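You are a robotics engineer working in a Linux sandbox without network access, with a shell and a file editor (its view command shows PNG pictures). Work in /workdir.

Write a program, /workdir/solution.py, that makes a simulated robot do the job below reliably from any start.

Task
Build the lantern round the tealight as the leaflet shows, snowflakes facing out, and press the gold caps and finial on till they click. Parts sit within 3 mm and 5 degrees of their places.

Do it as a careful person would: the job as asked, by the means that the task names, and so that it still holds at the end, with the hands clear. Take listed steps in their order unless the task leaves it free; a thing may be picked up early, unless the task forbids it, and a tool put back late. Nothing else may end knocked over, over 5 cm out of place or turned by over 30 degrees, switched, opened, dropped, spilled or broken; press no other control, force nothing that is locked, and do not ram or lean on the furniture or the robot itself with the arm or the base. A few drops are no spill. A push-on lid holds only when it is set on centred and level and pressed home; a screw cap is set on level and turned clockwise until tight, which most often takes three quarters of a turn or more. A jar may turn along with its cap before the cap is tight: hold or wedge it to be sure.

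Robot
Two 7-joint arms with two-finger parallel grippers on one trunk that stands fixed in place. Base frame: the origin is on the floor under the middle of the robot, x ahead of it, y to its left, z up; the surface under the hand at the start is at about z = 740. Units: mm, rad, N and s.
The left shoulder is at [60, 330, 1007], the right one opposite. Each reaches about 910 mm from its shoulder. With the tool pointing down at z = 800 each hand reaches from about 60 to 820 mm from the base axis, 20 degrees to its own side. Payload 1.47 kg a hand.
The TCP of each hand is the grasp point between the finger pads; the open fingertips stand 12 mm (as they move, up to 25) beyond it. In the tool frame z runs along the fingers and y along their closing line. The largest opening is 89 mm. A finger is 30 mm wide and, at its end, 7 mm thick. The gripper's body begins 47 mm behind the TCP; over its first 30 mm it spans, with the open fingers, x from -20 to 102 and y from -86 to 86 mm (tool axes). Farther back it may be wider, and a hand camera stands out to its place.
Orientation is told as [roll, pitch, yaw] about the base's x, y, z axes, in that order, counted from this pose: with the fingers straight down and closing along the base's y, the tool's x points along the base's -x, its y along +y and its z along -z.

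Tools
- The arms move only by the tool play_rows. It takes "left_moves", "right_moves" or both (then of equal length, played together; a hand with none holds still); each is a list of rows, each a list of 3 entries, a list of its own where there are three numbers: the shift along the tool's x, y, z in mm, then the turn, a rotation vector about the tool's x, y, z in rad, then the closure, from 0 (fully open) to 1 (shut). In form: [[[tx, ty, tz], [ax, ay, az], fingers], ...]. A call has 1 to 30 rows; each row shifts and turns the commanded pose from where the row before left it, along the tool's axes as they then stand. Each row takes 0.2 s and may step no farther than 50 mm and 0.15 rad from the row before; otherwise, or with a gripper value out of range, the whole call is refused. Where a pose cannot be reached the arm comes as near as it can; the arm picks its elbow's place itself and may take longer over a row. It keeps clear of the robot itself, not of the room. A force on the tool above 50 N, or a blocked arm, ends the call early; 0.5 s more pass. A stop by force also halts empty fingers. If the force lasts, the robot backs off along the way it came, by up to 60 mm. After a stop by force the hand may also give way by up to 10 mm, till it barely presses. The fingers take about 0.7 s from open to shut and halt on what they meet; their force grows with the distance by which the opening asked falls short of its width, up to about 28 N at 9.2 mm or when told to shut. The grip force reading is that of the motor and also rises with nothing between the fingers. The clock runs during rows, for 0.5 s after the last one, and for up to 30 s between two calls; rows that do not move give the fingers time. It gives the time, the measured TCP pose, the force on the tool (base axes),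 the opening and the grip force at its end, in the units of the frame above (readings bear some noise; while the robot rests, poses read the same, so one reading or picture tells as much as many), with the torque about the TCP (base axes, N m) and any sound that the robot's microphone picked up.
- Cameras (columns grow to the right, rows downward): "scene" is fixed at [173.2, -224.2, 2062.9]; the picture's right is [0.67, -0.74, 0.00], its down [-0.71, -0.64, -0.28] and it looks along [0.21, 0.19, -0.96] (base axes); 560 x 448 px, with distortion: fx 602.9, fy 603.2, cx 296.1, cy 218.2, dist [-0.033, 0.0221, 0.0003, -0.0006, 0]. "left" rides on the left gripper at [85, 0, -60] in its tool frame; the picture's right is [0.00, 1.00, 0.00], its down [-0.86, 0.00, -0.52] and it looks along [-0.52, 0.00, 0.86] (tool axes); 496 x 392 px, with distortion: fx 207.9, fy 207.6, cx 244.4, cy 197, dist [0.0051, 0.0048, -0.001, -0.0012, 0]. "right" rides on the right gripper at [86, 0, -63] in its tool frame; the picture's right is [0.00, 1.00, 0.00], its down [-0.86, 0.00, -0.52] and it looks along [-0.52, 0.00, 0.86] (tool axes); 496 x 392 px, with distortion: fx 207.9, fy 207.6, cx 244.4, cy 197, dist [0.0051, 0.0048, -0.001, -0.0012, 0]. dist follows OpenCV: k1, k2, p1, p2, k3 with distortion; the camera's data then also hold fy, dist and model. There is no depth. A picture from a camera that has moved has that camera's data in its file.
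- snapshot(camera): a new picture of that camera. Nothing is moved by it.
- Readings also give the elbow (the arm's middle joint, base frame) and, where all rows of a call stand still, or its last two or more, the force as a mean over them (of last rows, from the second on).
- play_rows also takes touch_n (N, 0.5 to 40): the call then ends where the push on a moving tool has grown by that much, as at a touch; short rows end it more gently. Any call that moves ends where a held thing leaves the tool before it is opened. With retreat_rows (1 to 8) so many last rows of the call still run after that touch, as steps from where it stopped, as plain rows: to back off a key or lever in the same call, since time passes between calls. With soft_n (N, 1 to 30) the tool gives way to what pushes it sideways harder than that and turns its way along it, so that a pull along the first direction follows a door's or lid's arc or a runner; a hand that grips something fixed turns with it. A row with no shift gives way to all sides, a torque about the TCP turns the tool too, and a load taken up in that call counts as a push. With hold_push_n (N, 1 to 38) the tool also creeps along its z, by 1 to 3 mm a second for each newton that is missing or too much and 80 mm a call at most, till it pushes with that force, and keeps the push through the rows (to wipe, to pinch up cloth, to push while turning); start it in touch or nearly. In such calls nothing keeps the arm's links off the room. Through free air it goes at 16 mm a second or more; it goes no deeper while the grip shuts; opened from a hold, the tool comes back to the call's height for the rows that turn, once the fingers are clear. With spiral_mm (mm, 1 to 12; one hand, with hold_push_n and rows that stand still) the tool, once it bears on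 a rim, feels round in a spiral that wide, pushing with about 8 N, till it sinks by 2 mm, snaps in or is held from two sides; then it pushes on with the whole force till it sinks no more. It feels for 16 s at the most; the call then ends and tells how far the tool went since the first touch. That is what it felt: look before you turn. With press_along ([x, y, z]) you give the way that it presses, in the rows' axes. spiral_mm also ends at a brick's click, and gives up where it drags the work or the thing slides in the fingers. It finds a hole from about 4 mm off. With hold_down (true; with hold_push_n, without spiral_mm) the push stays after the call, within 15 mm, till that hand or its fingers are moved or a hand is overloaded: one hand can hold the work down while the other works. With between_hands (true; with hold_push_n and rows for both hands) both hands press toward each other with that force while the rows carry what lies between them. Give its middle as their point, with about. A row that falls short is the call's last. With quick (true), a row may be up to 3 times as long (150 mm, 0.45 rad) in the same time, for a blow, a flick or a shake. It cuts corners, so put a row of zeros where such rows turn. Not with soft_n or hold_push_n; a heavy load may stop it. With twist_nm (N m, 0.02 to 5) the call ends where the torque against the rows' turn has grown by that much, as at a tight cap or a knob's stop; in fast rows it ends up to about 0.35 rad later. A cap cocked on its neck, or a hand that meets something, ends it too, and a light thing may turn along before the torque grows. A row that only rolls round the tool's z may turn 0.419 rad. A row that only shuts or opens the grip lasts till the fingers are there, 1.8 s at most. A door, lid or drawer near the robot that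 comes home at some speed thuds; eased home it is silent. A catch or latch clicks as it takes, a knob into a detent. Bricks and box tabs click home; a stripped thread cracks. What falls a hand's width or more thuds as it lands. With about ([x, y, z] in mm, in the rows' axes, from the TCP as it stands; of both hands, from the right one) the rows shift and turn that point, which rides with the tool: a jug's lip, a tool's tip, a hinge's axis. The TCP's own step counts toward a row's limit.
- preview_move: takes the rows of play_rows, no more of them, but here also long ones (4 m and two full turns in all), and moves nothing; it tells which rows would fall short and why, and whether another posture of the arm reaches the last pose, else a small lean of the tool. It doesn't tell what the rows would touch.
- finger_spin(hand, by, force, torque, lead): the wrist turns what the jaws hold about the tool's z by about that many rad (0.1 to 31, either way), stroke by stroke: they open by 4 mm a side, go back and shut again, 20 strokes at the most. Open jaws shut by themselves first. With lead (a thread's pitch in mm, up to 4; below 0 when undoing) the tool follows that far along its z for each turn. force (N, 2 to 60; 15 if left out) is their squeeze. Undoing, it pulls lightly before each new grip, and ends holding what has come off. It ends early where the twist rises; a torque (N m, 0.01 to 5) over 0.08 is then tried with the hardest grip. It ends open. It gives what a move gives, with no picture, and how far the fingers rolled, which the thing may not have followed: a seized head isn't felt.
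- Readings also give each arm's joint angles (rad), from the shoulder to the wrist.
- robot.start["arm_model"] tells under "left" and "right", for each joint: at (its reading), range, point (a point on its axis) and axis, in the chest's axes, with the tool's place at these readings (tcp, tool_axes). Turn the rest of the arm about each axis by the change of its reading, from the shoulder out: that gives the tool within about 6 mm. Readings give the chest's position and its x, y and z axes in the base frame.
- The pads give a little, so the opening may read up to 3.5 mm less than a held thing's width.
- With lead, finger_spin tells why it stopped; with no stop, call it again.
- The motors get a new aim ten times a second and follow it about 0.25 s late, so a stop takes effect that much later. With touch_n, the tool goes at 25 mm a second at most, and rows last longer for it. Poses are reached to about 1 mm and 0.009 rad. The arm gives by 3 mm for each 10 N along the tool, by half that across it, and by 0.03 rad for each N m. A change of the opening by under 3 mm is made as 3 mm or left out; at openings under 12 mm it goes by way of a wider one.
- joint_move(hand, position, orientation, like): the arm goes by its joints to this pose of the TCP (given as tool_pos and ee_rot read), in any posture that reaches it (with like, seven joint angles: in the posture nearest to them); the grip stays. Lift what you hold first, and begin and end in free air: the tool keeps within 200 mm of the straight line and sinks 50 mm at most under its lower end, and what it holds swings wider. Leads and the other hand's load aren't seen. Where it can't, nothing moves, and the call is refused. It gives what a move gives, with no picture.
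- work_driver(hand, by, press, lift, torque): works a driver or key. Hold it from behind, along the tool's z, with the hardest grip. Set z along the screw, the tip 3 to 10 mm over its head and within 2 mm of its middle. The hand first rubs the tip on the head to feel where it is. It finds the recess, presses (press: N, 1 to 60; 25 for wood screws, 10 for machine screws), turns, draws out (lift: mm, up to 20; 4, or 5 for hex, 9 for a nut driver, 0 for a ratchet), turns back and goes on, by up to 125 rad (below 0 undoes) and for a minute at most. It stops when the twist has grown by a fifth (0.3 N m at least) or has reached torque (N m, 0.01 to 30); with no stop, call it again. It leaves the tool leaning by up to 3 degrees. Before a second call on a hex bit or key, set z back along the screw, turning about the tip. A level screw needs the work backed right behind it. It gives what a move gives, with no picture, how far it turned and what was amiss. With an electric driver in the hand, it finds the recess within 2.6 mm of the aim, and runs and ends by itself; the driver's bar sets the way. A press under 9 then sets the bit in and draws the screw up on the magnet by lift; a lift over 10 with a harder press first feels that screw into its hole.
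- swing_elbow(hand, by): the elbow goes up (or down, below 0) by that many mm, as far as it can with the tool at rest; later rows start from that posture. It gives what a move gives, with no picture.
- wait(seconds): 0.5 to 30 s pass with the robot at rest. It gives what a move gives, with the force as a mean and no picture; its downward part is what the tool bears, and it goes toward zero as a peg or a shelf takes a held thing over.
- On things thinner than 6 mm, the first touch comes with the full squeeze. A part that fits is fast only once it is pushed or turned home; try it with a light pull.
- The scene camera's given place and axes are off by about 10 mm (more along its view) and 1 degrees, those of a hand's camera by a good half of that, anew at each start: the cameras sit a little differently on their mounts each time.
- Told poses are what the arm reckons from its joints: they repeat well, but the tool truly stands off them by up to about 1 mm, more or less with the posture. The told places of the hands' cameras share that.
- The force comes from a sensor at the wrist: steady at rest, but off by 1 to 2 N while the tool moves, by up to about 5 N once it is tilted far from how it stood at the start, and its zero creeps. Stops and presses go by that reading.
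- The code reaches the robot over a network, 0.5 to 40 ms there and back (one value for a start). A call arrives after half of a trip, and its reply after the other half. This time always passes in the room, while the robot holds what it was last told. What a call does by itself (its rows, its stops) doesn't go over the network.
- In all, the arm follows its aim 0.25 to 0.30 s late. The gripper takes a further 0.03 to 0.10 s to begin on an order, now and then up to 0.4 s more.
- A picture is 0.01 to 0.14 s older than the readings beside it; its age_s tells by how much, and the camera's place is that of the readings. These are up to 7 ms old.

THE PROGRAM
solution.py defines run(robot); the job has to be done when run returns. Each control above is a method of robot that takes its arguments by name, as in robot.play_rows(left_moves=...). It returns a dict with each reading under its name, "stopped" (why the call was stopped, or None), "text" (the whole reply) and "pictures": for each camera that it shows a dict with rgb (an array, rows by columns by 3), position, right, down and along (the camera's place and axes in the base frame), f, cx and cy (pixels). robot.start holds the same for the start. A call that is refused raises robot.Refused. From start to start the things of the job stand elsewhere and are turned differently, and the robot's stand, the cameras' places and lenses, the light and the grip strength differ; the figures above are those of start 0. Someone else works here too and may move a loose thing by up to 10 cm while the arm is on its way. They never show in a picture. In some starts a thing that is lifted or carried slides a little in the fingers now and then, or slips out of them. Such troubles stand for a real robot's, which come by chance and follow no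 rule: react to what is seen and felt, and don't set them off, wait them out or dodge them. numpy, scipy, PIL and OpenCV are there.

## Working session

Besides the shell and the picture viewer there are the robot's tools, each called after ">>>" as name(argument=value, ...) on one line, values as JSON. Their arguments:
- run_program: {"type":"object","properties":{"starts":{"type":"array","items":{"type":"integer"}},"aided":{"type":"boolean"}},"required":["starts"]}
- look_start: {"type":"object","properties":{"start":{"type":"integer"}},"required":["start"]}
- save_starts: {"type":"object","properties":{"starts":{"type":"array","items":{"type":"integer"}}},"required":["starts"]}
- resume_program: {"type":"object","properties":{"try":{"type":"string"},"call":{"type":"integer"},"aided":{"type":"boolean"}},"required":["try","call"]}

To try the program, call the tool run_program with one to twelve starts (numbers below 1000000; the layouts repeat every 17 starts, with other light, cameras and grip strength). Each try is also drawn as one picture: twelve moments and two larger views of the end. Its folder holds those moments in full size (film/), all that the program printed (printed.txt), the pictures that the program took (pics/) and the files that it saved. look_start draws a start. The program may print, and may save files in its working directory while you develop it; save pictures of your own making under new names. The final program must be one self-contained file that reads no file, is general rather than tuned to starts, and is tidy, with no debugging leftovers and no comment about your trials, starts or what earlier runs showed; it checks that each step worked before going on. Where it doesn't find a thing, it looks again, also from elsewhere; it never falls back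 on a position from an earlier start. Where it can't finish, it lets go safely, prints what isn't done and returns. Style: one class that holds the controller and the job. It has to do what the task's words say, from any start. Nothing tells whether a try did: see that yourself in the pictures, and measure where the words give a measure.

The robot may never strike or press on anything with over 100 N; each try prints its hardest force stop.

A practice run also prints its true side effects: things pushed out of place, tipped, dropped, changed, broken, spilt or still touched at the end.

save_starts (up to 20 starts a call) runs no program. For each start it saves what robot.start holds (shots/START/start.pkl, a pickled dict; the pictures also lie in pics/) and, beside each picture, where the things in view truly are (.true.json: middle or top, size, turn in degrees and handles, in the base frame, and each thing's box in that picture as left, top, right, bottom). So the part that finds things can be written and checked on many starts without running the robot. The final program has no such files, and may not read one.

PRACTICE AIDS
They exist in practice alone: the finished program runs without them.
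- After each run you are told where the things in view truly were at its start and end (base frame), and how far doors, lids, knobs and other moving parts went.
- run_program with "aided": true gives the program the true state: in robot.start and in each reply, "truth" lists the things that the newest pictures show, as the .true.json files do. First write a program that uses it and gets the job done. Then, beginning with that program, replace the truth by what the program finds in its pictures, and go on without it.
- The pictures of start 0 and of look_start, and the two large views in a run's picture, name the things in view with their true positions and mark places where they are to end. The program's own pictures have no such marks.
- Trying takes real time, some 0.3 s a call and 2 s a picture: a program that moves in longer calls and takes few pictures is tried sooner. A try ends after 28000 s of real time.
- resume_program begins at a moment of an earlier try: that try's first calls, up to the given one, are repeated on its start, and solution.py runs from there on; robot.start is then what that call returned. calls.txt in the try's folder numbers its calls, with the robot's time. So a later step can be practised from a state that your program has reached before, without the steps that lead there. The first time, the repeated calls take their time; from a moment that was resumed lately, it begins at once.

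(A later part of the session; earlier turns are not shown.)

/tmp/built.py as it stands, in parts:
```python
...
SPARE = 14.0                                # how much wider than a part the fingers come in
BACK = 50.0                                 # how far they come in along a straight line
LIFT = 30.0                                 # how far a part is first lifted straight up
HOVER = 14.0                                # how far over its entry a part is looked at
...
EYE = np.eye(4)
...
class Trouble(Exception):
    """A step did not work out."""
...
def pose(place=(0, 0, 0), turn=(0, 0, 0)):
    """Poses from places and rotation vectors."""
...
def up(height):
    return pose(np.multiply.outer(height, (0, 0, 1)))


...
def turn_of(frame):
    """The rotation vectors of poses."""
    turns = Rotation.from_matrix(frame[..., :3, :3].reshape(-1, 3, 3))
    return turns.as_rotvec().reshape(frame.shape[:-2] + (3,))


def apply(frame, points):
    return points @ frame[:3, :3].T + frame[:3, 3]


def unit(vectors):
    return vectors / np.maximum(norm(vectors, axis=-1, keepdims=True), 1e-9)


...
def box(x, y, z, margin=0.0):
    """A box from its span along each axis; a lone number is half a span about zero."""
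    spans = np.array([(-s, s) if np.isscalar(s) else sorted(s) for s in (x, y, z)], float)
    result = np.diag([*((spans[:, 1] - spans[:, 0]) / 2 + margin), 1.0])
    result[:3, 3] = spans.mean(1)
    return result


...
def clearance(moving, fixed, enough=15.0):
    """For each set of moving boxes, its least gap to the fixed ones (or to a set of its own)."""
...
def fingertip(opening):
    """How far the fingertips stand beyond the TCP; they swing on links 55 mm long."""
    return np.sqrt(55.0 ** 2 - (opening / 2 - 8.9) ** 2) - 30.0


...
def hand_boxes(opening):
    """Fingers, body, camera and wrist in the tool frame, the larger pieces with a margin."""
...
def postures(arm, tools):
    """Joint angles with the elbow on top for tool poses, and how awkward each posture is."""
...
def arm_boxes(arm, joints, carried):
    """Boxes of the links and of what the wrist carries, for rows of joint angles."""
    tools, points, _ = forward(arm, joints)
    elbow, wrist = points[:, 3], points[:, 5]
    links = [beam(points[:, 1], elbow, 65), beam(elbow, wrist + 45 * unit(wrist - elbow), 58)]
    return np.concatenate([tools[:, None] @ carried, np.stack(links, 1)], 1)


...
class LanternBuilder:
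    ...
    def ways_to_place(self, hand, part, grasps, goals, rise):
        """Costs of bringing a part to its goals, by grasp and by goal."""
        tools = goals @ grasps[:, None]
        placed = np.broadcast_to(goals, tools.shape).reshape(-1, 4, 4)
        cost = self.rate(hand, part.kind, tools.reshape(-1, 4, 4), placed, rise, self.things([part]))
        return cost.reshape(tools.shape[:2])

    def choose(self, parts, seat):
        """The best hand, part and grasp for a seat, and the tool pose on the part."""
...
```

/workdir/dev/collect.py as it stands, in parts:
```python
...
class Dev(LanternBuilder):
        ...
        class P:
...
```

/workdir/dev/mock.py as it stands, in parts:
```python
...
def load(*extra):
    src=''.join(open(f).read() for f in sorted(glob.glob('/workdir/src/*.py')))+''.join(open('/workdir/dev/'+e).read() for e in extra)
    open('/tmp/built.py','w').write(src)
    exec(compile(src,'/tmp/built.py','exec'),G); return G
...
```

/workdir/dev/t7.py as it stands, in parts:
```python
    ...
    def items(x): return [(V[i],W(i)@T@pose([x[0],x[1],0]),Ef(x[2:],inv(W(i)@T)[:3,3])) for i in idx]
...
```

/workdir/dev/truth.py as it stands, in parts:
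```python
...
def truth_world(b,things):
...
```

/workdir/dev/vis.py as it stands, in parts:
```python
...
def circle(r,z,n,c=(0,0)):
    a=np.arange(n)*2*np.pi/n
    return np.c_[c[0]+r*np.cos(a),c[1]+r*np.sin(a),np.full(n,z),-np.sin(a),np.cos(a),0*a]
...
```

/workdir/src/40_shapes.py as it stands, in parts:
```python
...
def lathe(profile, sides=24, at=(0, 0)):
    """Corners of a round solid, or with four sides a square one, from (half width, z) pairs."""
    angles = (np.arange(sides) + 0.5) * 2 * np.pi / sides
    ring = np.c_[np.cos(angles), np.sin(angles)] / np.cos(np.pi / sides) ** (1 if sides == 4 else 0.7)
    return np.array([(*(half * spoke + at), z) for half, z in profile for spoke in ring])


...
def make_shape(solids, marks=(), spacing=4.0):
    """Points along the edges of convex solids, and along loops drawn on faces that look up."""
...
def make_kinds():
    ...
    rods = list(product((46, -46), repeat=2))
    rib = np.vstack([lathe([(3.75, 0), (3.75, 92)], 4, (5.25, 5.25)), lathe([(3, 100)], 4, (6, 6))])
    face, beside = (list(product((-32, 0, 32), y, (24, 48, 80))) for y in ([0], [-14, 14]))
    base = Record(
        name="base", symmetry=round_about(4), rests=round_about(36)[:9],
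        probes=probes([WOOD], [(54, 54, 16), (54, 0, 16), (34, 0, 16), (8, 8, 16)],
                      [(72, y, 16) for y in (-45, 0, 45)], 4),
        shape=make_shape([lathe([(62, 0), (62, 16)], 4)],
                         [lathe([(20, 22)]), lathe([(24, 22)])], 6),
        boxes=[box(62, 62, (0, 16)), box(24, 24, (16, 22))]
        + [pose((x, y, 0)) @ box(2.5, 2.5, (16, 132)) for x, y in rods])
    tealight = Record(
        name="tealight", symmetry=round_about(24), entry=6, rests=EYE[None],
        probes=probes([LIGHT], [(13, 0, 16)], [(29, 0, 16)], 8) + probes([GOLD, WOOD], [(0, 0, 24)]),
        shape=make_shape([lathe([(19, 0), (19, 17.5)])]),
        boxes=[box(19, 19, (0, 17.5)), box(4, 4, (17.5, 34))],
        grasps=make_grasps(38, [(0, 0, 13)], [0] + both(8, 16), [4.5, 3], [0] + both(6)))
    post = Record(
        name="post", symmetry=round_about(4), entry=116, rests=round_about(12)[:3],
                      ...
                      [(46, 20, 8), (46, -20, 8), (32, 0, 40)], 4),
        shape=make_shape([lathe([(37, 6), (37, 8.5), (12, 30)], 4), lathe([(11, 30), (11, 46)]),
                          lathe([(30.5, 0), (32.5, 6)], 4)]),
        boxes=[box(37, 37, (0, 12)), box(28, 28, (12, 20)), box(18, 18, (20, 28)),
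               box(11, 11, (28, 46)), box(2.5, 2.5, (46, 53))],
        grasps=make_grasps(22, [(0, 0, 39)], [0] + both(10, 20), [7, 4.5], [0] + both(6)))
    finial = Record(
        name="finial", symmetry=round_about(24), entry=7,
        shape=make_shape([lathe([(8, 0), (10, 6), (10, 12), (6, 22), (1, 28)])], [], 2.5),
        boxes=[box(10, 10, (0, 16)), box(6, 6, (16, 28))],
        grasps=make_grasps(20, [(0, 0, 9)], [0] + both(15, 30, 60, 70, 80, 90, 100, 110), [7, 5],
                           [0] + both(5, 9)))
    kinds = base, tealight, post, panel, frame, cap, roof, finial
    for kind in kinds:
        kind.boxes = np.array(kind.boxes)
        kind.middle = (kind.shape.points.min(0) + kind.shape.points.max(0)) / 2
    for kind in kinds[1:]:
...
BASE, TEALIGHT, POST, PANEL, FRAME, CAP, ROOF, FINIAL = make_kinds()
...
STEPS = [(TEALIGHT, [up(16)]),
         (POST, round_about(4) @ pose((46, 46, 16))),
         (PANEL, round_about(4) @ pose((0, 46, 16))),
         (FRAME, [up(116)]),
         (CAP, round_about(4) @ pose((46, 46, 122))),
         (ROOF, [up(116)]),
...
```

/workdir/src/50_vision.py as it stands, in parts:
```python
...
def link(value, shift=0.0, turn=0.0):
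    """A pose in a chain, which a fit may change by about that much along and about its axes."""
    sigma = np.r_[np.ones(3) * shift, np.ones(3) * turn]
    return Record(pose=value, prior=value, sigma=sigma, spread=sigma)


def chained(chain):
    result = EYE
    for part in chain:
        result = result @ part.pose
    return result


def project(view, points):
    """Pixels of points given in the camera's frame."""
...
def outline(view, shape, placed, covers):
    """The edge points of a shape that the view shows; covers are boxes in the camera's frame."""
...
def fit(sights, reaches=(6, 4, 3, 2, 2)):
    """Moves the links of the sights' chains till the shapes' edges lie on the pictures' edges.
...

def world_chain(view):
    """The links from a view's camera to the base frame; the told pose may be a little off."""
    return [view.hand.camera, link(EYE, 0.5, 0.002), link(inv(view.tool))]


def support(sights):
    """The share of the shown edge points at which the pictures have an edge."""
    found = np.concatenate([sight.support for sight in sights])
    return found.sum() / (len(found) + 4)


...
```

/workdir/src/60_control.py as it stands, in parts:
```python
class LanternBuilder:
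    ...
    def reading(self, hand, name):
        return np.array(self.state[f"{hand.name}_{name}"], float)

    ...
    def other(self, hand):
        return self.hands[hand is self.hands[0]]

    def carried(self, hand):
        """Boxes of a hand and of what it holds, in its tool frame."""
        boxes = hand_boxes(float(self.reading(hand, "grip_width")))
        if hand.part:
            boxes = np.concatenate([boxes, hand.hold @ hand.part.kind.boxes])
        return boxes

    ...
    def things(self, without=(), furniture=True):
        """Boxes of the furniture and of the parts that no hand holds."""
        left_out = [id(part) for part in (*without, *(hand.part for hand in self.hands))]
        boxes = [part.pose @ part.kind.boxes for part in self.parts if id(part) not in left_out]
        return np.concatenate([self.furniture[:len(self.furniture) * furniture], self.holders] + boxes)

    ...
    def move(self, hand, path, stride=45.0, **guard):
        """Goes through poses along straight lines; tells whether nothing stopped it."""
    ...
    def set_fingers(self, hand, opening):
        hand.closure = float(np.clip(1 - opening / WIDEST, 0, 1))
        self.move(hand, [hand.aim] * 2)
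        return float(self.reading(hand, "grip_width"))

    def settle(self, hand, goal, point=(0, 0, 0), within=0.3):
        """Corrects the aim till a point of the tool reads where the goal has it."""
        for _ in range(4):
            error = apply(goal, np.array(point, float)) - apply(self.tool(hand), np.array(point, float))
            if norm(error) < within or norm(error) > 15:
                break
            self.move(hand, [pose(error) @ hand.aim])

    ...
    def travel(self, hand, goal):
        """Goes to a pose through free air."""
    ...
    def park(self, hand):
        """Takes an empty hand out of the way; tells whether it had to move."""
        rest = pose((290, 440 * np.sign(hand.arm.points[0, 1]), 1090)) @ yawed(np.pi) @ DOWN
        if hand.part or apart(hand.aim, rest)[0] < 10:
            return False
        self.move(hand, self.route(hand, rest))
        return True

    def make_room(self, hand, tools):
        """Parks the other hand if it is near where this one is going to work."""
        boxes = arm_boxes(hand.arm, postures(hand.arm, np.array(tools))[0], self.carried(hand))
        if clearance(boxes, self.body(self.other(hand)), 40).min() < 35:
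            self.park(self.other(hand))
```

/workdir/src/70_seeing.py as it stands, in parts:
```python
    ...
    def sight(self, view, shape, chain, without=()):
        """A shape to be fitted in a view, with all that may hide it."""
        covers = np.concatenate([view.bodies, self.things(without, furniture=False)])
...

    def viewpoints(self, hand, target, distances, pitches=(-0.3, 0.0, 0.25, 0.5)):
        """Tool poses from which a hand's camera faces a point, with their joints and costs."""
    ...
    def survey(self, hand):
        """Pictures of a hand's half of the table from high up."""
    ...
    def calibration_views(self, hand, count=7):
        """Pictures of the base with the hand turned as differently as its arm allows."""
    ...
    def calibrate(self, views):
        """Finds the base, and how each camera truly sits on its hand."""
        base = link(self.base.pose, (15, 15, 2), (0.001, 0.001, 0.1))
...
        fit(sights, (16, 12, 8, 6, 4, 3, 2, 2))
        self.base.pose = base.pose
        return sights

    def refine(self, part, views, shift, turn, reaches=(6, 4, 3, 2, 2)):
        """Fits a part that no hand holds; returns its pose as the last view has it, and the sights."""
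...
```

```bash
cd /workdir; cat src/60_control.py src/70_seeing.py src/80_planning.py src/99_run.py
```

```text
class LanternBuilder:
    """The controller and the job."""

    def __init__(self, robot):
        self.robot = robot
        self.state = robot.start
        self.hands = [self.make_hand(name) for name in ("left", "right")]
        self.parts = []
        self.base = None
        self.mat = None
        self.holders = np.zeros((0, 4, 4))
        self.furniture = np.array(
            [box((150, 1300), 900, (TABLE_HEIGHT - 60, TABLE_HEIGHT))]
            + [pose(hand.arm.points[0]) @ box(90, 90, (-400, -100)) for hand in self.hands])

    def make_hand(self, name):
        hand = Record(name=name, arm=make_arm(self.state["arm_model"][name], self.state),
                      part=None, hold=None)
        hand.aim = self.tool(hand)
        hand.closure = max(0.0, 1 - self.reading(hand, "grip_width") / WIDEST)
        picture = self.state["pictures"][name]
        camera = pose(picture["position"])
        camera[:3, :3] = Rotation.from_matrix(
            np.transpose([picture[axis] for axis in ("right", "down", "along")])).as_matrix()
        hand.camera = link(inv(camera) @ hand.aim, 8.0, 0.015)
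        return hand

    # ------------------------------------------------------------ readings and surroundings

    def reading(self, hand, name):
        return np.array(self.state[f"{hand.name}_{name}"], float)

    def tool(self, hand):
        turn = Rotation.from_euler("xyz", self.reading(hand, "ee_rot")).as_rotvec()
        return pose(self.reading(hand, "tool_pos"), turn) @ DOWN

    def other(self, hand):
        return self.hands[hand is self.hands[0]]

    def carried(self, hand):
        """Boxes of a hand and of what it holds, in its tool frame."""
        boxes = hand_boxes(float(self.reading(hand, "grip_width")))
        if hand.part:
            boxes = np.concatenate([boxes, hand.hold @ hand.part.kind.boxes])
        return boxes

    def body(self, hand):
        """Boxes of an arm as it stands."""
        joints = self.reading(hand, "joint angles")[None]
        return arm_boxes(hand.arm, joints, self.carried(hand))[0]

    def things(self, without=(), furniture=True):
        """Boxes of the furniture and of the parts that no hand holds."""
        left_out = [id(part) for part in (*without, *(hand.part for hand in self.hands))]
        boxes = [part.pose @ part.kind.boxes for part in self.parts if id(part) not in left_out]
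        return np.concatenate([self.furniture[:len(self.furniture) * furniture], self.holders] + boxes)

    # ------------------------------------------------------------ moving

    def rows(self, hand, path, stride):
        rows, here = [], hand.aim
        for goal in path:
            distance, angle = apart(here, goal)
            for there in between(here, goal, int(max(distance / stride, angle / 0.145)) + 1):
                step = inv(here) @ there
                rows.append([step[:3, 3].tolist(), turn_of(step).tolist(), hand.closure])
                here = there
        return rows

    def move(self, hand, path, stride=45.0, **guard):
        """Goes through poses along straight lines; tells whether nothing stopped it."""
        rows = self.rows(hand, path, stride)
        for at in range(0, len(rows), 30):
            self.state = self.robot.play_rows(**{f"{hand.name}_moves": rows[at:at + 30]}, **guard)
            if self.state["stopped"]:
                hand.aim = self.tool(hand)
                return False
        hand.aim = path[-1]
        return True

    def set_fingers(self, hand, opening):
        hand.closure = float(np.clip(1 - opening / WIDEST, 0, 1))
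        self.move(hand, [hand.aim] * 2)
        return float(self.reading(hand, "grip_width"))

    def settle(self, hand, goal, point=(0, 0, 0), within=0.3):
        """Corrects the aim till a point of the tool reads where the goal has it."""
        for _ in range(4):
            error = apply(goal, np.array(point, float)) - apply(self.tool(hand), np.array(point, float))
            if norm(error) < within or norm(error) > 15:
                break
            self.move(hand, [pose(error) @ hand.aim])

    def leg(self, hand, first, second, fixed):
        """Tool poses along a straight line in joint space, if that keeps clear of things."""
        carried = self.carried(hand)
        count = int(abs(second - first) @ (700, 600, 500, 600, 300, 350, 130) / 14) + 2
        joints = np.linspace(first, second, count)
        boxes = arm_boxes(hand.arm, joints, carried)
        gaps = clearance(boxes, fixed)
        tools = forward(hand.arm, joints)[0]
        distance, angle = apart(tools[:-1], tools[1:])
        way = np.r_[0, np.cumsum(np.maximum(distance, angle * 300))]
        needed = np.minimum(gaps[0] + 0.1 * way, gaps[-1] + 0.1 * (way[-1] - way)) - 1.0
        if (gaps < np.minimum(needed, 12)).any():
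            return None
        marks = np.linspace(0, way[-1], int(way[-1] / 41) + 2)[1:]
        shares = np.interp(marks, way, np.linspace(0, 1, count))[:, None]
        return list(forward(hand.arm, first + shares * (second - first))[0])

    def route(self, hand, goal):
        """Tool poses from here to the goal, by way of higher and nearer ones where needed."""
        fixed = np.concatenate([self.things(), grown(self.body(self.other(hand)), 10)])
        shoulder = hand.arm.points[0]
        stops = [hand.aim, goal]
        for end in (hand.aim, goal):
            inward = unit((shoulder - end[:3, 3]) * (1, 1, 0))
            stops += [pose(inward * nearer + (0, 0, higher)) @ end for higher, nearer in
                      ((35, 0), (70, 0), (130, 0), (40, 25), (90, 40), (170, 70), (230, 140))]
            stops += [end @ up(-70), up(60) @ end @ up(-90)]
        stops += [pose((380, y * np.sign(shoulder[1]), 1100)) @ yawed(yaw) @ DOWN
                  for y in (100, 350) for yaw in (np.pi - 1.5, np.pi, np.pi + 1.5)]
        joints, strain = postures(hand.arm, np.array(stops))
        now = self.reading(hand, "joint angles")
        if not np.isfinite(strain[1]):
            raise Trouble(f"a pose is out of the {hand.name} arm's reach")
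        if apart(forward(hand.arm, joints[:1])[0][0], hand.aim)[0] > 1:
            joints[0] = now
        joints[0, 6] += 2 * np.pi * np.round((now[6] - joints[0, 6]) / (2 * np.pi))
        gaps = clearance(arm_boxes(hand.arm, joints, self.carried(hand)), fixed)
        joints = joints[(np.arange(len(stops)) < 2) | (np.isfinite(strain) & (gaps > 8))]
        lengths = norm((joints[:, None] - joints) * (6, 6, 4, 5, 3, 3, 2), axis=2) + 0.6
        legs = {}
        while True:
            before = dijkstra(lengths, indices=0, return_predecessors=True)[1]
            if before[1] < 0:
                raise Trouble(f"no clear way for the {hand.name} arm")
            path, at = [], 1
            while at:
                pair = before[at], at
                if pair not in legs:
                    legs[pair] = self.leg(hand, joints[pair[0]], joints[at], fixed)
                if legs[pair] is None:
                    lengths[pair] = np.inf
                    break
                path, at = legs[pair] + legs[pair][-1:] + path, pair[0]
            else:
                return path[:-2] + [goal]

    def travel(self, hand, goal):
        """Goes to a pose through free air."""
        for _ in range(3):
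            self.raise_elbow(hand)
            try:
                path = self.route(hand, goal)
            except Trouble:
                if not self.park(self.other(hand)):
                    raise
                path = self.route(hand, goal)
            if not self.move(hand, path + [goal]):
                raise Trouble(f"the {hand.name} arm was stopped: {self.state['stopped']}")
            distance, angle = apart(self.tool(hand), goal)
            if distance < 6 and angle < 0.04:
                return
            hand.aim = self.tool(hand)
        raise Trouble(f"the {hand.name} arm does not get to its pose")

    def raise_elbow(self, hand):
        """Brings the elbow back on top, as the planned postures have it."""
        joints = postures(hand.arm, hand.aim[None])[0]
        sunk = forward(hand.arm, joints)[1][0, 3, 2] - self.reading(hand, "elbow")[2]
        if sunk > 12 and clearance(self.body(hand)[None], self.things())[0] > 10:
            self.state = self.robot.swing_elbow(hand=hand.name, by=float(sunk) + 20)

    def park(self, hand):
        """Takes an empty hand out of the way; tells whether it had to move."""
        rest = pose((290, 440 * np.sign(hand.arm.points[0, 1]), 1090)) @ yawed(np.pi) @ DOWN
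        if hand.part or apart(hand.aim, rest)[0] < 10:
            return False
        self.move(hand, self.route(hand, rest))
        return True

    def make_room(self, hand, tools):
        """Parks the other hand if it is near where this one is going to work."""
        boxes = arm_boxes(hand.arm, postures(hand.arm, np.array(tools))[0], self.carried(hand))
        if clearance(boxes, self.body(self.other(hand)), 40).min() < 35:
            self.park(self.other(hand))

    # ------------------------------------------------------------ seeing

    def look(self, hand):
        """Takes a picture with a hand's camera."""
        picture = self.robot.snapshot(camera=hand.name)["pictures"][hand.name]
        tool, opening = self.tool(hand), float(self.reading(hand, "grip_width"))
        near = np.concatenate([grown(finger_boxes(opening), 1.5), [box((-27, 35), 55, (-120, -46))]])
        return Record(
            image=(picture["rgb"] / np.float32(255)) ** np.float32(2.2), hand=hand, opening=opening,
            focal=np.array([picture["f"], picture.get("fy", picture["f"])]),
            centre=np.array([picture["cx"], picture["cy"]]), distortion=picture.get("dist", [0] * 5),
            tool=tool, colours=None, bodies=np.concatenate([tool @ near, self.body(self.other(hand))]))

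    def sight(self, view, shape, chain, without=()):
        """A shape to be fitted in a view, with all that may hide it."""
        covers = np.concatenate([view.bodies, self.things(without, furniture=False)])
        return Record(view=view, shape=shape, chain=chain, covers=chained(world_chain(view)) @ covers)

    def viewpoints(self, hand, target, distances, pitches=(-0.3, 0.0, 0.25, 0.5)):
        """Tool poses from which a hand's camera faces a point, with their joints and costs."""
        turns = np.array([yawed(yaw) @ pose(turn=(roll, 0, 0)) @ pitched(pitch) @ DOWN
                          for yaw in np.arange(16) * np.pi / 8
                          for pitch in pitches for roll in (0, -0.35, 0.35)])
        aims = apply(inv(hand.camera.pose), np.outer(distances, (0, -0.2, 0.98)))
        tools = (pose(target) @ turns[:, None] @ pose(-aims)).reshape(-1, 4, 4)
        joints, strain = postures(hand.arm, tools)
        tools, joints, strain = (values[strain < 4] for values in (tools, joints, strain))
        gaps = clearance(arm_boxes(hand.arm, joints, self.carried(hand)), self.things(), 30)
        return tools[gaps > 25], joints[gaps > 25], strain[gaps > 25]

    def survey(self, hand):
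        """Pictures of a hand's half of the table from high up."""
        side, views = np.sign(hand.arm.points[0, 1]), []
        for x, y, turn in ((440, 90, -1), (600, 250, -1), (600, 150, 1), (450, 370, 1)):
            goal = pose((x, y * side, 1085)) @ yawed(-turn * side * np.pi / 2) @ DOWN
            self.travel(hand, goal)
            views.append(self.look(hand))
        self.park(hand)
        return views

    def calibration_views(self, hand, count=7):
        """Pictures of the base with the hand turned as differently as its arm allows."""
        tools, joints, strain = self.viewpoints(hand, self.base.pose[:3, 3] + (0, 0, 16), (215, 250, 290))
        if len(tools) < count:
            raise Trouble(f"the {hand.name} hand cannot look at the base")
        cost = 0.15 * strain + norm(tools[:, :3, 3] - self.base.pose[:3, 3], axis=1) / 400
        chosen = [cost.argmin()]
        while len(chosen) < count:
            novelty = np.min([apart(tools[i], tools)[1] for i in chosen], 0)
            chosen.append((cost - np.minimum(novelty, 1.3)).argmin())
        self.park(self.other(hand))
        chosen.sort(key=lambda i: -joints[i, 6] * np.sign(self.reading(hand, "joint angles")[6]))
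        views = []
        for i in chosen:
            self.travel(hand, tools[i])
            views.append(self.look(hand))
        return views

    def calibrate(self, views):
        """Finds the base, and how each camera truly sits on its hand."""
        base = link(self.base.pose, (15, 15, 2), (0.001, 0.001, 0.1))
        sights = [self.sight(view, BASE.shape, world_chain(view) + [base], [self.base]) for view in views]
        fit(sights, (16, 12, 8, 6, 4, 3, 2, 2))
        self.base.pose = base.pose
        return sights

    def refine(self, part, views, shift, turn, reaches=(6, 4, 3, 2, 2)):
        """Fits a part that no hand holds; returns its pose as the last view has it, and the sights."""
        middle = pose(apply(part.pose, part.kind.middle))
        chain = [link(middle, shift, turn), link(inv(middle) @ part.pose)]
        sights = [self.sight(view, part.kind.shape, world_chain(view) + chain, [part]) for view in views]
        fit(sights, reaches)
        return views[-1].tool @ chained(sights[-1].chain[1:]), sights

    # ------------------------------------------------------------ choosing grasps

    def rate(self, hand, kind, tools, placed, rise, fixed):
        """Costs of tool poses on a part, for coming along the fingers and for carrying it upright."""
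        cost = np.zeros(len(tools))
        closed, opened = hand_boxes(kind.width + 3), hand_boxes(kind.width + SPARE)
        near = clearance(tools[:, None] @ opened, fixed, 8)
        live = np.flatnonzero(near > 1.3)
        for lift, back in ((0, 0), (rise, 0), (0, BACK)):
            joints, strain = postures(hand.arm, up(lift) @ tools[live] @ up(-back))
            cost[live] += strain / 2 + abs(joints - self.reading(hand, "joint angles")).sum(1) / 50
            live = live[np.isfinite(strain)]
        for boxes, lift, back in ([(closed, lift, 0) for lift in np.arange(0, rise + 1, 15)]
                                  + [(opened, 0, back) for back in np.linspace(0, BACK, 5)[1:]]):
            moved = (up(lift) @ tools[live] @ up(-back))[:, None] @ boxes
            near[live] = np.minimum(near[live], clearance(moved, fixed, 8))
            own = clearance(moved, (up(lift) @ placed[live])[:, None] @ kind.boxes, 2)
            live = live[(near[live] > 1.3) & (own > 0.9)]
        result = np.full(len(tools), np.inf)
        result[live] = cost[live] + (8 - near[live]) / 5
        return result

    def ways_to_pick(self, hand, part):
        """Tool poses on a part as it lies, and their costs, by grasp and by variant."""
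        kind = part.kind
        tools = part.pose @ kind.symmetry @ kind.tools[:, None]
        extra = np.zeros(tools.shape[1])
        if kind is PANEL:
            pivot = pose(tools[..., :3, 3])
            tools = pivot @ yawed([0, 0.05, -0.05]) @ inv(pivot) @ tools
            extra = np.array([0, 3, 3])
        placed = np.broadcast_to(part.pose @ kind.symmetry, tools.shape).reshape(-1, 4, 4)
        cost = self.rate(hand, kind, tools.reshape(-1, 4, 4), placed, LIFT, self.things([part]))
        return tools, cost.reshape(tools.shape[:2]) + extra

    def ways_to_place(self, hand, part, grasps, goals, rise):
        """Costs of bringing a part to its goals, by grasp and by goal."""
        tools = goals @ grasps[:, None]
        placed = np.broadcast_to(goals, tools.shape).reshape(-1, 4, 4)
        cost = self.rate(hand, part.kind, tools.reshape(-1, 4, 4), placed, rise, self.things([part]))
        return cost.reshape(tools.shape[:2])

    def choose(self, parts, seat):
        """The best hand, part and grasp for a seat, and the tool pose on the part."""
        kind = parts[0].kind
        goals = self.base.pose @ seat @ kind.symmetry
        onward = [self.ways_to_place(hand, parts[0], kind.tools, goals, kind.entry + HOVER).min(1)
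                  for hand in self.hands]
        options = []
        for (side, hand), part in product(enumerate(self.hands), parts):
            detour = 20 if np.isfinite(onward[1 - side]).any() else 26
            tools, cost = self.ways_to_pick(hand, part)
            cost = cost + (kind.costs + np.minimum(onward[side], detour))[:, None]
            best = np.unravel_index(cost.argmin(), cost.shape)
            options.append(Record(cost=cost[best], hand=hand, part=part, tool=tools[best], grasp=best[0]))
        choice = min(options, key=lambda option: option.cost)
        if not np.isfinite(choice.cost):
            raise Trouble(f"no {kind.name} can be taken hold of")
        return choice


def run(robot):
    LanternBuilder(robot).run()
```

```bash
cd /workdir; cat dev/mk.sh dev/collect.py dev/data.py dev/mock.py dev/truth.py
```

```text
#!/bin/sh
# mk.sh [dev file ...]: builds solution.py from src, with dev files appended
cd /workdir; cat src/*.py > solution.py
for f in "$@"; do cat dev/$f >> solution.py; done
python -c "import ast;ast.parse(open('solution.py').read())" && wc -l solution.py

import pickle
np.set_printoptions(precision=2,suppress=True,linewidth=200)
class Dev(LanternBuilder):
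    def __init__(s,r):
        super().__init__(r); s.saved=[]; s.truth={}
        s.note(r.start)
    def note(s,r):
        for t in r.get('truth') or []:
            s.truth[(t['name'],)+tuple(np.round(np.array(t['centre'])/12))]=t
    def look(s,hand):
        snap=s.robot.snapshot; got={}
        class P:
            def snapshot(_,camera): got['r']=snap(camera=camera); return got['r']
        real,s.robot=s.robot,P()
        v=super().look(hand); s.robot=real
        r=got['r']; s.note(r)
        s.saved.append(dict(hand=hand.name,pic=r['pictures'][hand.name],truth=r.get('truth'),state={k:x for k,x in s.state.items() if k not in('pictures','truth','text')}))
        return v
def run(robot):
    b=Dev(robot); L,R=b.hands
    keep=b.furniture
    b.furniture=np.concatenate([keep,[box((250,1000),700,(740,900))]])
    b.park(L); b.survey(R); b.survey(L)
    b.furniture=keep
    truth_world(b,list(b.truth.values()))
    for t in b.truth.values():
        if t['name']=='lantern base': print(t,b.base.pose[:3,3])
    for h in (R,L): b.calibration_views(h)
    b.park(L)
    pickle.dump(dict(start=robot.start,views=b.saved,truth=list(b.truth.values())),open('data.pkl','wb'))
from mock import *
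import cv2
from PIL import Image
class Replay:
    def __init__(s,start): s.start=start
    def snapshot(s,camera): return {'pictures':{camera:s.pic}}
def replay(path,cls='LanternBuilder'):
    d=pickle.load(open(glob.glob(f'/workdir/runs/{path}')[0]+'/data.pkl','rb'))
    r=Replay(d['start']); b=G[cls](r); views=[]
    for v in d['views']:
        b.state=v['state']; r.pic=v['pic']; w=b.look(b.hands[v['hand']=='right']); w.rgb=v['pic']['rgb']; w.raw=v; views.append(w)
    return b,views,d
def sheet(ims,cols,sc=1,name='a'):
    ims=[cv2.resize(i,None,fx=sc,fy=sc,interpolation=cv2.INTER_CUBIC if sc>1 else cv2.INTER_AREA) if sc!=1 else i for i in ims]
    H=max(i.shape[0] for i in ims);W=max(i.shape[1] for i in ims)
    ims=[np.pad(i,((0,H-i.shape[0]),(0,W-i.shape[1]),(0,0))) for i in ims]
    while len(ims)%cols: ims.append(np.zeros_like(ims[0]))
    Image.fromarray(np.vstack([np.hstack(ims[i:i+cols]) for i in range(0,len(ims),cols)])).save(f'/workdir/pics/{name}.png')
def drawn(sights,half=60,sc=4,tag='',centre=None,dots=True):
    v=sights[0].view; U=[];S=[]
    for s in sights:
        T=G['chained'](s.chain); sh=G['outline'](v,s.shape,T,s.covers)
        U.append(G['project'](v,G['apply'](T,s.shape.points[sh]))); sup=getattr(s,'support',[])
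        S.append(sup if len(sup)==len(sh) else np.zeros(len(sh),bool))
    s=sights[0]; c=G['project'](v,G['apply'](G['chained'](s.chain),s.shape.points)).mean(0) if centre is None else np.array(centre)
    c=np.clip(np.round(c),0,[495,391]).astype(int); U=np.vstack(U); S=np.hstack(S)
    im=np.pad((255*v.image.clip(0,1)**(0.75/2.2)).astype(np.uint8),((half,half),(half,half),(0,0)))[c[1]:c[1]+2*half,c[0]:c[0]+2*half]
    im=cv2.resize(im,None,fx=sc,fy=sc,interpolation=cv2.INTER_CUBIC)
    if dots:
      for u,ok in zip((U-c+half+0.5)*sc-0.5,S): cv2.circle(im,tuple(np.round(u*16).astype(int).tolist()),14,(0,255,0) if ok else (255,0,0),-1,cv2.LINE_AA,4)
    cv2.putText(im,str(tag),(4,14),0,0.45,(255,255,0),1)
    return im
def runof(k): return ('010' if k<2 else '011' if k<10 else '012')+f'_start{k}'
def calibrated(k):
    b,views,d=replay(runof(k)); c=pickle.load(open('/workdir/dev/cals.pkl','rb'))[k]
    for h,T in zip(b.hands,c): h.camera.pose=h.camera.prior=T; h.camera.sigma=h.camera.sigma*0
    return b,views,d
def oldviews(run):
    b,_,d=calibrated(0); out=[]
    for s in pickle.load(open(glob.glob(f'/workdir/runs/{run}*')[0]+'/shots.pkl','rb')):
        if s['cam']=='scene': out.append(None); continue
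        b.state=s['read']; b.robot.pic=s['pic']; v=b.look(b.hands[s['cam']=='right']); v.rgb=s['pic']['rgb']; out.append(v)
    return b,out,d
import pickle,glob,json,numpy as np
np.set_printoptions(precision=2,suppress=True,linewidth=200)
G={}
def load(*extra):
    src=''.join(open(f).read() for f in sorted(glob.glob('/workdir/src/*.py')))+''.join(open('/workdir/dev/'+e).read() for e in extra)
    open('/tmp/built.py','w').write(src)
    exec(compile(src,'/tmp/built.py','exec'),G); return G
class Mock:
    class Refused(Exception): pass
    def __init__(s,k):
        s.start=pickle.load(open(f'/workdir/shots/{k}/start.pkl','rb')); s.st=dict(s.start); s.st.pop('pictures')
        s.arm={h:G['make_arm'](s.start['arm_model'][h],s.start) for h in('left','right')}
        s.T={h:G['pose'](s.st[h+'_tool_pos'],G['Rotation'].from_euler('xyz',s.st[h+'_ee_rot']).as_rotvec())@G['DOWN'] for h in s.arm}
        s.minw={'left':0,'right':0}
    def play_rows(s,**k):
        for h in s.arm:
            rows=k.get(h+'_moves')
            if not rows: continue
            assert len(rows)<=30
            for t,r,g in rows:
                assert np.linalg.norm(t)<=50 and np.linalg.norm(r)<=0.15,(t,r)
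                s.T[h]=s.T[h]@G['pose'](t,r); s.st['time']+=0.2
            s.st['time']+=0.5
            s.st[h+'_grip_width']=max(88.8*(1-g),s.minw[h]); s.st[h+'_tool_pos']=s.T[h][:3,3].tolist()
            s.st[h+'_ee_rot']=G['Rotation'].from_matrix((s.T[h]@G['DOWN'])[:3,:3]).as_euler('xyz').tolist()
            q,c=G['postures'](s.arm[h],s.T[h][None]); s.st[h+'_joint angles']=q[0].tolist(); s.st[h+'_elbow']=G['forward'](s.arm[h],q)[1][0,3].tolist()
        s.st=dict(s.st); return s.st
    def preview_move(s,**k): return {'text':'ok'}
    def swing_elbow(s,**k): return s.st

KINDS={'battery tealight':TEALIGHT,'grooved post':POST,'snowflake panel':PANEL,'crown frame':FRAME,'lantern roof':ROOF,'corner cap':CAP,'pointed finial':FINIAL}
HEIGHT={'tealight':34,'post':100,'panel':100,'crown frame':6,'roof':53,'cap':16,'finial':28}
def truth_parts(things):
    parts=[]
    for t in things:
        k=KINDS.get(t['name'])
        if k is None: continue
        yaw=np.radians(t['yaw'])+(np.pi if k is PANEL else 0); tilt=np.radians(t['tilt']) if t['tilt']>20 else 0
        T=pose(t['centre'])@yawed(yaw)@pitched(tilt)@up(-HEIGHT[k.name]/2)
        if not tilt and k is not FRAME: T[2,3]=t['foot_top_z'][0]
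        parts.append(Record(kind=k,pose=T,seated=False))
    return parts
def truth_world(b,things):
    b.parts=truth_parts(things)
    posts=[p for p in b.parts if p.kind is POST]
    roof=[p for p in b.parts if p.kind is ROOF]
    c=np.array([posts[0].pose[0,3]+155,max(p.pose[1,3] for p in posts)-300]) if len(posts)==4 else roof[0].pose[:2,3]+(-45,290)
    b.base=Record(kind=BASE,pose=pose((*c,748)),seated=True); b.parts.append(b.base)
    B=b.base.pose
    b.furniture=np.concatenate([b.furniture,[B@box((-207,125),(-337,339),(-8,0)),B@pose((165,0,-8))@pitched(0.52)@box((0,100),400,(0,310))]])
    b.holders=np.array([p.pose@box(30,6,(0,12)) for p in b.parts if p.kind is PANEL])
```

View /workdir/start0/pics/000_scene.png

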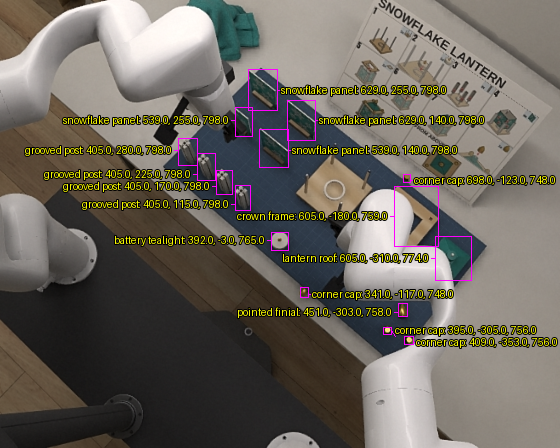

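```bash
cd /workdir; python - <<'E'
import re
def sub(f,a,b):
    s=open(f).read(); assert s.count(a)==1,(f,a,s.count(a)); open(f,'w').write(s.replace(a,b))
sub('src/40_shapes.py','''        shape=make_shape([lathe([(8, 0), (10, 6), (10, 12), (6, 22), (1, 28)])], [], 2.5),''',
'''        shape=make_shape([lathe([(9.3, 0), (9.9, 7), (9, 15), (1.5, 28)])], [], 2.5),''')
sub('src/40_shapes.py','''                         [lathe([(20, 22)]), lathe([(24, 22)])], 6),
''','''                         [lathe([(20, 22)]), lathe([(24, 22)])], 6),
        rods=make_shape([lathe([(2.5, 16), (2.5, 128), (1.3, 132)], 4, at) for at in rods], [], 4),
''')
sub('src/60_control.py','''    def carried(self, hand):
        """Boxes of a hand and of what it holds, in its tool frame."""
        boxes = hand_boxes(float(self.reading(hand, "grip_width")))
        if hand.part:
            boxes = np.concatenate([boxes, hand.hold @ hand.part.kind.boxes])
        return boxes

    def body(self, hand):
        """Boxes of an arm as it stands."""
        joints = self.reading(hand, "joint angles")[None]
        return arm_boxes(hand.arm, joints, self.carried(hand))[0]
''','''    def carried(self, hand, load=True):
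        """Boxes of a hand and of what it holds, in its tool frame."""
        boxes = hand_boxes(float(self.reading(hand, "grip_width")))
        if hand.part and load:
            boxes = np.concatenate([boxes, hand.hold @ hand.part.kind.boxes])
        return boxes

    def body(self, hand, load=True):
        """Boxes of an arm as it stands."""
        joints = self.reading(hand, "joint angles")[None]
        return arm_boxes(hand.arm, joints, self.carried(hand, load))[0]
''')
sub('src/70_seeing.py','''            tool=tool, colours=None, bodies=np.concatenate([tool @ near, self.body(self.other(hand))]))''',
'''            bodies=np.concatenate([tool @ near, self.body(self.other(hand), load=False)]),
            tool=tool, colours=None)''')
sub('src/70_seeing.py','''        covers = np.concatenate([view.bodies, self.things(without, furniture=False)])
''','''        loads = [self.tool(hand) @ hand.hold @ hand.part.kind.boxes for hand in self.hands
                 if hand.part and hand.part.kind.shape is not shape]
        covers = np.concatenate([view.bodies, self.things(without, furniture=False)] + loads)
''')
E
cat > src/85_skills.py <<'E'

    # ------------------------------------------------------------ picking

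    def pick(self, hand, part, tool):
        """Takes a part where it rests and lifts it."""
        kind, grasp = part.kind, inv(part.pose) @ tool
        self.make_room(hand, [tool, tool @ up(-BACK)])
        self.set_fingers(hand, kind.width + SPARE)
        self.travel(hand, tool @ up(-BACK))
        seen, sights = self.refine(part, [self.look(hand)], (2.5, 2.5, 0.4), (0.003, 0.003, 0.04))
        self.log("pick", kind.name, hand.name, "support", support(sights), "shift", (seen - part.pose)[:3, 3], sights=sights)
        if support(sights) < 0.35:
            raise Trouble(f"the {kind.name} is not where it was")
        part.pose, tool = seen, seen @ grasp
        if not self.move(hand, [tool @ up(-BACK + 8), tool], 5, touch_n=6):
            self.move(hand, [hand.aim @ up(-BACK)], 15)
            raise Trouble(f"the fingers met something on their way to the {kind.name}")
        self.settle(hand, tool, within=0.5)
        width = self.set_fingers(hand, 0)
        self.log("width", width)
        if not max(kind.width - 3.5, 0.7) < width < kind.width + 2.5:
            self.release(hand, kind.width)
            raise Trouble(f"the fingers missed the {kind.name}")
        hand.part, hand.hold = part, inv(grasp)
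        self.move(hand, [up(LIFT) @ hand.aim], 8)

    def release(self, hand, width):
        """Opens the fingers and backs off along them."""
        if hand.part:
            hand.part.pose, hand.part = self.tool(hand) @ hand.hold, None
        self.set_fingers(hand, width + SPARE)
        self.move(hand, [hand.aim @ up(-BACK)], 15)

    # ------------------------------------------------------------ placing

    def observe(self, hand, tools, target):
        """Sets the other hand where it sees a point from the side while this one works there."""
        watcher = self.other(hand)
        boxes = arm_boxes(hand.arm, postures(hand.arm, np.array(tools))[0], self.carried(hand))
        spots, joints, cost = self.viewpoints(watcher, target, (190, 250), (-0.6, -0.3, 0.0, 0.3, 0.6))
        eyes = (spots @ inv(watcher.camera.pose))[:, :3, 3]
        across = abs(unit(eyes - target) @ tools[0][:3, 1])
        cost = (cost / 3 - 4 * np.minimum(across, 0.8) + norm(eyes - target, axis=1) / 150
                + abs(joints - self.reading(watcher, "joint angles")).sum(1) / 12)
        busy = boxes.reshape(-1, 4, 4)
        for i in cost.argsort()[:150]:
            own = arm_boxes(watcher.arm, joints[i:i + 1], self.carried(watcher))
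            if across[i] > 0.35 and clearance(own, busy, 40)[0] > 35:
                self.travel(watcher, spots[i])
                return True
        self.make_room(hand, tools)
        return False

    def measure(self, hand, views):
        """Fits the held part and the lantern; returns the base's pose as this hand has it."""
        kind, tool = hand.part.kind, self.tool(hand)
        pads = up(fingertip(kind.width) - 8)
        grip = [link(pads, (2, 0.3, 2), (0.01, 0.05, 0.01)), link(inv(pads) @ hand.hold)]
        base = link(self.base.pose, (1.5, 1.5, 0.6), (0.002, 0.002, 0.01))
        held, built = [], []
        for view in views:
            chain = [hand.camera, link(inv(tool))] if view.hand is hand else world_chain(view, 1.0)
            held.append(self.sight(view, kind.shape, chain + [link(tool)] + grip))
            built.append(self.sight(view, BASE.rods, chain + [base], [self.base]))
            built += [self.sight(view, part.kind.shape, chain + [base, link(part.seat)], [part])
                      for part in self.parts if part.seat is not None and part.kind is not PANEL]
        fit(held + built, (5, 3, 2, 2))
        change = inv(pads) @ grip[0].pose
        self.log("measure", len(views), "support", support(held), support(built), "grip", change[:3, 3], turn_of(change) * 1000,
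                 "sd", grip[0].spread * (1, 1, 1, 1000, 1000, 1000), "base", (base.pose - self.base.pose)[:3, 3], sights=held + built)
        hand.hold = chained(grip)
        return base.pose

    def lower(self, hand, depth, stride, push):
        """Goes straight down till the hand pushes that hard; tells whether it went all the way."""
        return self.move(hand, [up(-depth) @ hand.aim], stride, touch_n=push)

    def height(self, hand, goal):
        """How far the held part is over its goal."""
        return (self.tool(hand) @ hand.hold - goal)[2, 3]

    def place(self, hand, seat):
        """Brings the held part down on its seat."""
        part, kind = hand.part, hand.part.kind
        seats = seat @ kind.symmetry
        cost = self.ways_to_place(hand, part, inv(hand.hold)[None], self.base.pose @ seats, kind.entry + HOVER)[0]
        if not np.isfinite(cost).any():
            raise Trouble(f"the {kind.name} cannot be set on as it is held")
        seat = seats[cost.argmin()]
        goal = self.base.pose @ seat
        hover, home = up(kind.entry + HOVER) @ goal @ inv(hand.hold), goal @ inv(hand.hold)
        watched = self.observe(hand, [hover, home, home @ up(-BACK)], goal[:3, 3] + (0, 0, kind.entry + HOVER))
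        self.travel(hand, hover)
        for _ in range(3):
            views = [self.look(each) for each in (hand, self.other(hand))[:1 + watched]]
            goal = self.measure(hand, views) @ seat
            mouth = up(kind.entry + 3) @ goal @ inv(hand.hold)
            self.move(hand, [up(5) @ mouth, mouth], 10)
            self.settle(hand, mouth, hand.hold[:3, 3])
            self.lower(hand, min(kind.entry, 7) + 3, 1, 4)
            self.log("entered", self.height(hand, goal) - kind.entry, self.reading(hand, "wrist_force"))
            if self.height(hand, goal) < kind.entry - 3:
                break
            self.move(hand, [up(HOVER) @ hand.aim], 10)
        else:
            raise Trouble(f"the {kind.name} does not find its way in")
        if self.height(hand, goal) > 12:
            self.lower(hand, self.height(hand, goal) - 5, 5, 8)
            self.log("down", self.height(hand, goal), self.reading(hand, "wrist_force"))
        self.lower(hand, max(self.height(hand, goal), 0) + 3, 1, 4)
        self.log("seated", self.height(hand, goal), self.reading(hand, "wrist_force"), (self.tool(hand) @ hand.hold - goal)[:2, 3])
        if kind in (CAP, FINIAL):
            for push in (15, 25, 36):
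                self.move(hand, [hand.aim] * 6, hold_push_n=push, press_along=(-hand.aim[2, :3]).tolist())
                hand.aim = self.tool(hand)
                self.log("press", push, self.height(hand, goal), self.reading(hand, "wrist_force"), self.state["text"])
        self.release(hand, kind.width)
        part.seat, part.pose = seat, self.base.pose @ seat
E
python - <<'E'
def sub(f,a,b):
    s=open(f).read(); assert s.count(a)==1,(f,a,s.count(a)); open(f,'w').write(s.replace(a,b))
sub('/workdir/src/50_vision.py','''def world_chain(view):''','''def world_chain(view, play=0.5):''')
sub('/workdir/src/50_vision.py','''link(EYE, 0.5, 0.002), link(inv(view.tool))]''','''link(EYE, play, play / 250), link(inv(view.tool))]''')
sub('/workdir/dev/truth.py','parts.append(Record(kind=k,pose=T,seated=False))','parts.append(Record(kind=k,pose=T,seat=None))')
sub('/workdir/dev/truth.py','seated=True','seat=EYE')
E
cat > dev/devlib.py <<'E'

import pickle,os,time as _time,traceback
np.set_printoptions(precision=1,suppress=True,linewidth=200)
_KINDS={k.name:k for k in (BASE,TEALIGHT,POST,PANEL,FRAME,CAP,ROOF,FINIAL)}
class _P(pickle.Pickler):
    def persistent_id(s,o):
        if isinstance(o,Record) and any(o is k for k in _KINDS.values()): return o.name
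class _U(pickle.Unpickler):
    def persistent_load(s,p): return _KINDS[p]
class Proxy:
    def __init__(s,r,b): s.r=r; s.b=b; s.n=0; s.start=r.start; s.Refused=r.Refused; s.f=open('trace.txt','w')
    def __getattr__(s,name):
        fn=getattr(s.r,name)
        def call(**k):
            s.n+=1; r=fn(**k); s.last=r; s.b.note(r)
            h='left' if 'left_moves' in k or k.get('hand')=='left' else 'right'
            extra={a:v for a,v in k.items() if not a.endswith('_moves')}
            if name=='snapshot': s.f.write(f"{s.n} snap {k['camera']}\n")
            elif h+'_tool_pos' in r:
                s.f.write(f"{s.n} t{r['time']:.1f} {name} {h} {len(k.get(h+'_moves',[]))} {extra} {r[h+'_tool_pos']} F{r[h+'_wrist_force']} w{r[h+'_grip_width']} {r['stopped'] or ''} {r.get('sound') or ''}\n")
            s.f.flush(); return r
        return call
def _drawn(sights,half=75,sc=2,tag=''):
    v=sights[0].view; U=[];S=[]
    for s in sights:
        T=chained(s.chain); sh=outline(v,s.shape,T,s.covers)
        U.append(project(v,apply(T,s.shape.points[sh]))); sup=getattr(s,'support',[])
        S.append(sup if len(sup)==len(sh) else np.full(len(sh),2))
    s=sights[0]; P=project(v,apply(chained(s.chain),s.shape.points)); c=(P.min(0)+P.max(0))/2
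    half=int(np.clip((P.max(0)-P.min(0)).max()*0.5+25,50,190)); sc=300/(2*half)
    c=np.clip(np.round(c),0,[495,391]).astype(int); U=np.vstack(U); S=np.hstack(S)
    im=np.pad((255*v.image.clip(0,1)**(0.75/2.2)).astype(np.uint8),((half,half),(half,half),(0,0)))[c[1]:c[1]+2*half,c[0]:c[0]+2*half]
    im=cv2.resize(im,(300,300),interpolation=cv2.INTER_CUBIC)
    for u,ok in zip((U-c+half+0.5)*sc-0.5,S):
        if abs(u).max()<999: cv2.circle(im,tuple(np.round(u*16).astype(int).tolist()),12,[(255,0,0),(0,255,0),(255,255,0)][int(ok)],-1,cv2.LINE_AA,4)
    cv2.putText(im,str(tag),(4,14),0,0.45,(255,255,0),1)
    return im
class Dev(LanternBuilder):
    def __init__(s,r):
        s.truth={}; s.logf=open('log.txt','w'); s.t0=_time.time(); s.k=0
        for d in ('ck','ov','vw'): os.makedirs(d,exist_ok=True)
        p=Proxy(r,s)
        if r.start['time']>0:
            d=_U(open(open('/workdir/dev/resume.txt').read().strip(),'rb')).load()
            p.n=d.pop('calls'); s.__dict__.update(d); s.robot=p; s.state=r.start; s.resumed=True
        else:
            super().__init__(p); s.note(r.start); s.resumed=False
    def note(s,r):
        for t in r.get('truth') or []:
            s.truth[(t['name'],)+tuple(np.round(np.array(t['centre'])/12))]=t
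    def dump(s):
        d={k:v for k,v in s.__dict__.items() if k not in('robot','logf','t0','resumed')}; d['calls']=s.robot.n
        d['state']={k:v for k,v in s.state.items() if k!='pictures'}
        return d
    def checkpoint(s,tag):
        _P(open(f'ck/{s.robot.n}.pkl','wb')).dump(s.dump()); s.log('== CK',tag,f"t{s.state['time']:.0f} real{_time.time()-s.t0:.0f}")
    def look(s,hand):
        v=super().look(hand); v.n=s.robot.n; d=s.dump()
        d={k:x for k,x in d.items() if k not in('views','truth')}
        _P(open(f'vw/{v.n}.pkl','wb')).dump(dict(b=d,hand=hand.name,pic=s.robot.last['pictures'][hand.name],truth=s.robot.last.get('truth')))
        return v
    def log(s,*a,sights=None):
        s.logf.write(f'{s.robot.n} '+' '.join(f'{x:.2f}' if isinstance(x,float) else str(x) for x in a)+'\n'); s.logf.flush()
        if sights:
            for v in {id(x.view):x.view for x in sights}.values():
                s.k+=1; cv2.imwrite(f'ov/{v.n:04d}_{s.k}.png',_drawn([x for x in sights if x.view is v],tag=f'{v.n} {a[0]} {v.hand.name}')[...,::-1])
E
cat > dev/phys.py <<'E'
def run(robot):
    b=Dev(robot); L,R=b.hands
    if not b.resumed:
        keep=b.furniture
        b.furniture=np.concatenate([keep,[box((250,1000),700,(740,900))]])
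        b.park(L); b.survey(R); b.survey(L)
        b.furniture=keep
        truth_world(b,list(b.truth.values()))
        views=b.calibration_views(R)+b.calibration_views(L)
        b.calibrate(views)
        for h in b.hands: h.camera=link(h.camera.pose)
        b.log('base',b.base.pose[:3,3]); b.checkpoint('calibrated')
    for kind,seats in STEPS:
        for seat in sorted(seats,key=lambda s:-(b.base.pose@s)[0,3]):
            if any(p.kind is kind and p.seat is not None and norm(p.seat[:3,3]-seat[:3,3])<5 for p in b.parts): continue
            try:
                c=b.choose([p for p in b.parts if p.kind is kind and p.seat is None],seat)
                b.log('choice',kind.name,c.hand.name,c.cost,c.grasp,c.part.pose[:3,3],'z',c.tool[:3,2])
                b.pick(c.hand,c.part,c.tool); b.place(c.hand,seat); b.checkpoint(kind.name)
            except Trouble as t:
                b.log('TROUBLE',t); return
E
cat > dev/ov.py <<'E'
import sys,glob,cv2,numpy as np
d=sorted(glob.glob(f'/workdir/runs/{sys.argv[1]}*'))[-1]; a,b=int(sys.argv[2]),int(sys.argv[3]); cols=int(sys.argv[4]) if len(sys.argv)>4 else 4
ims=[cv2.imread(f) for f in sorted(glob.glob(d+'/ov/*.png')) if a<=int(f.split('/')[-1][:4])<=b]
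cols=min(cols,len(ims))
while len(ims)%cols: ims.append(ims[0]*0)
cv2.imwrite('/workdir/pics/a.png',np.vstack([np.hstack(ims[i:i+cols]) for i in range(0,len(ims),cols)])); print(len(ims))
E
sh dev/mk.sh devlib.py truth.py phys.py
```

```text
1164 solution.py
```

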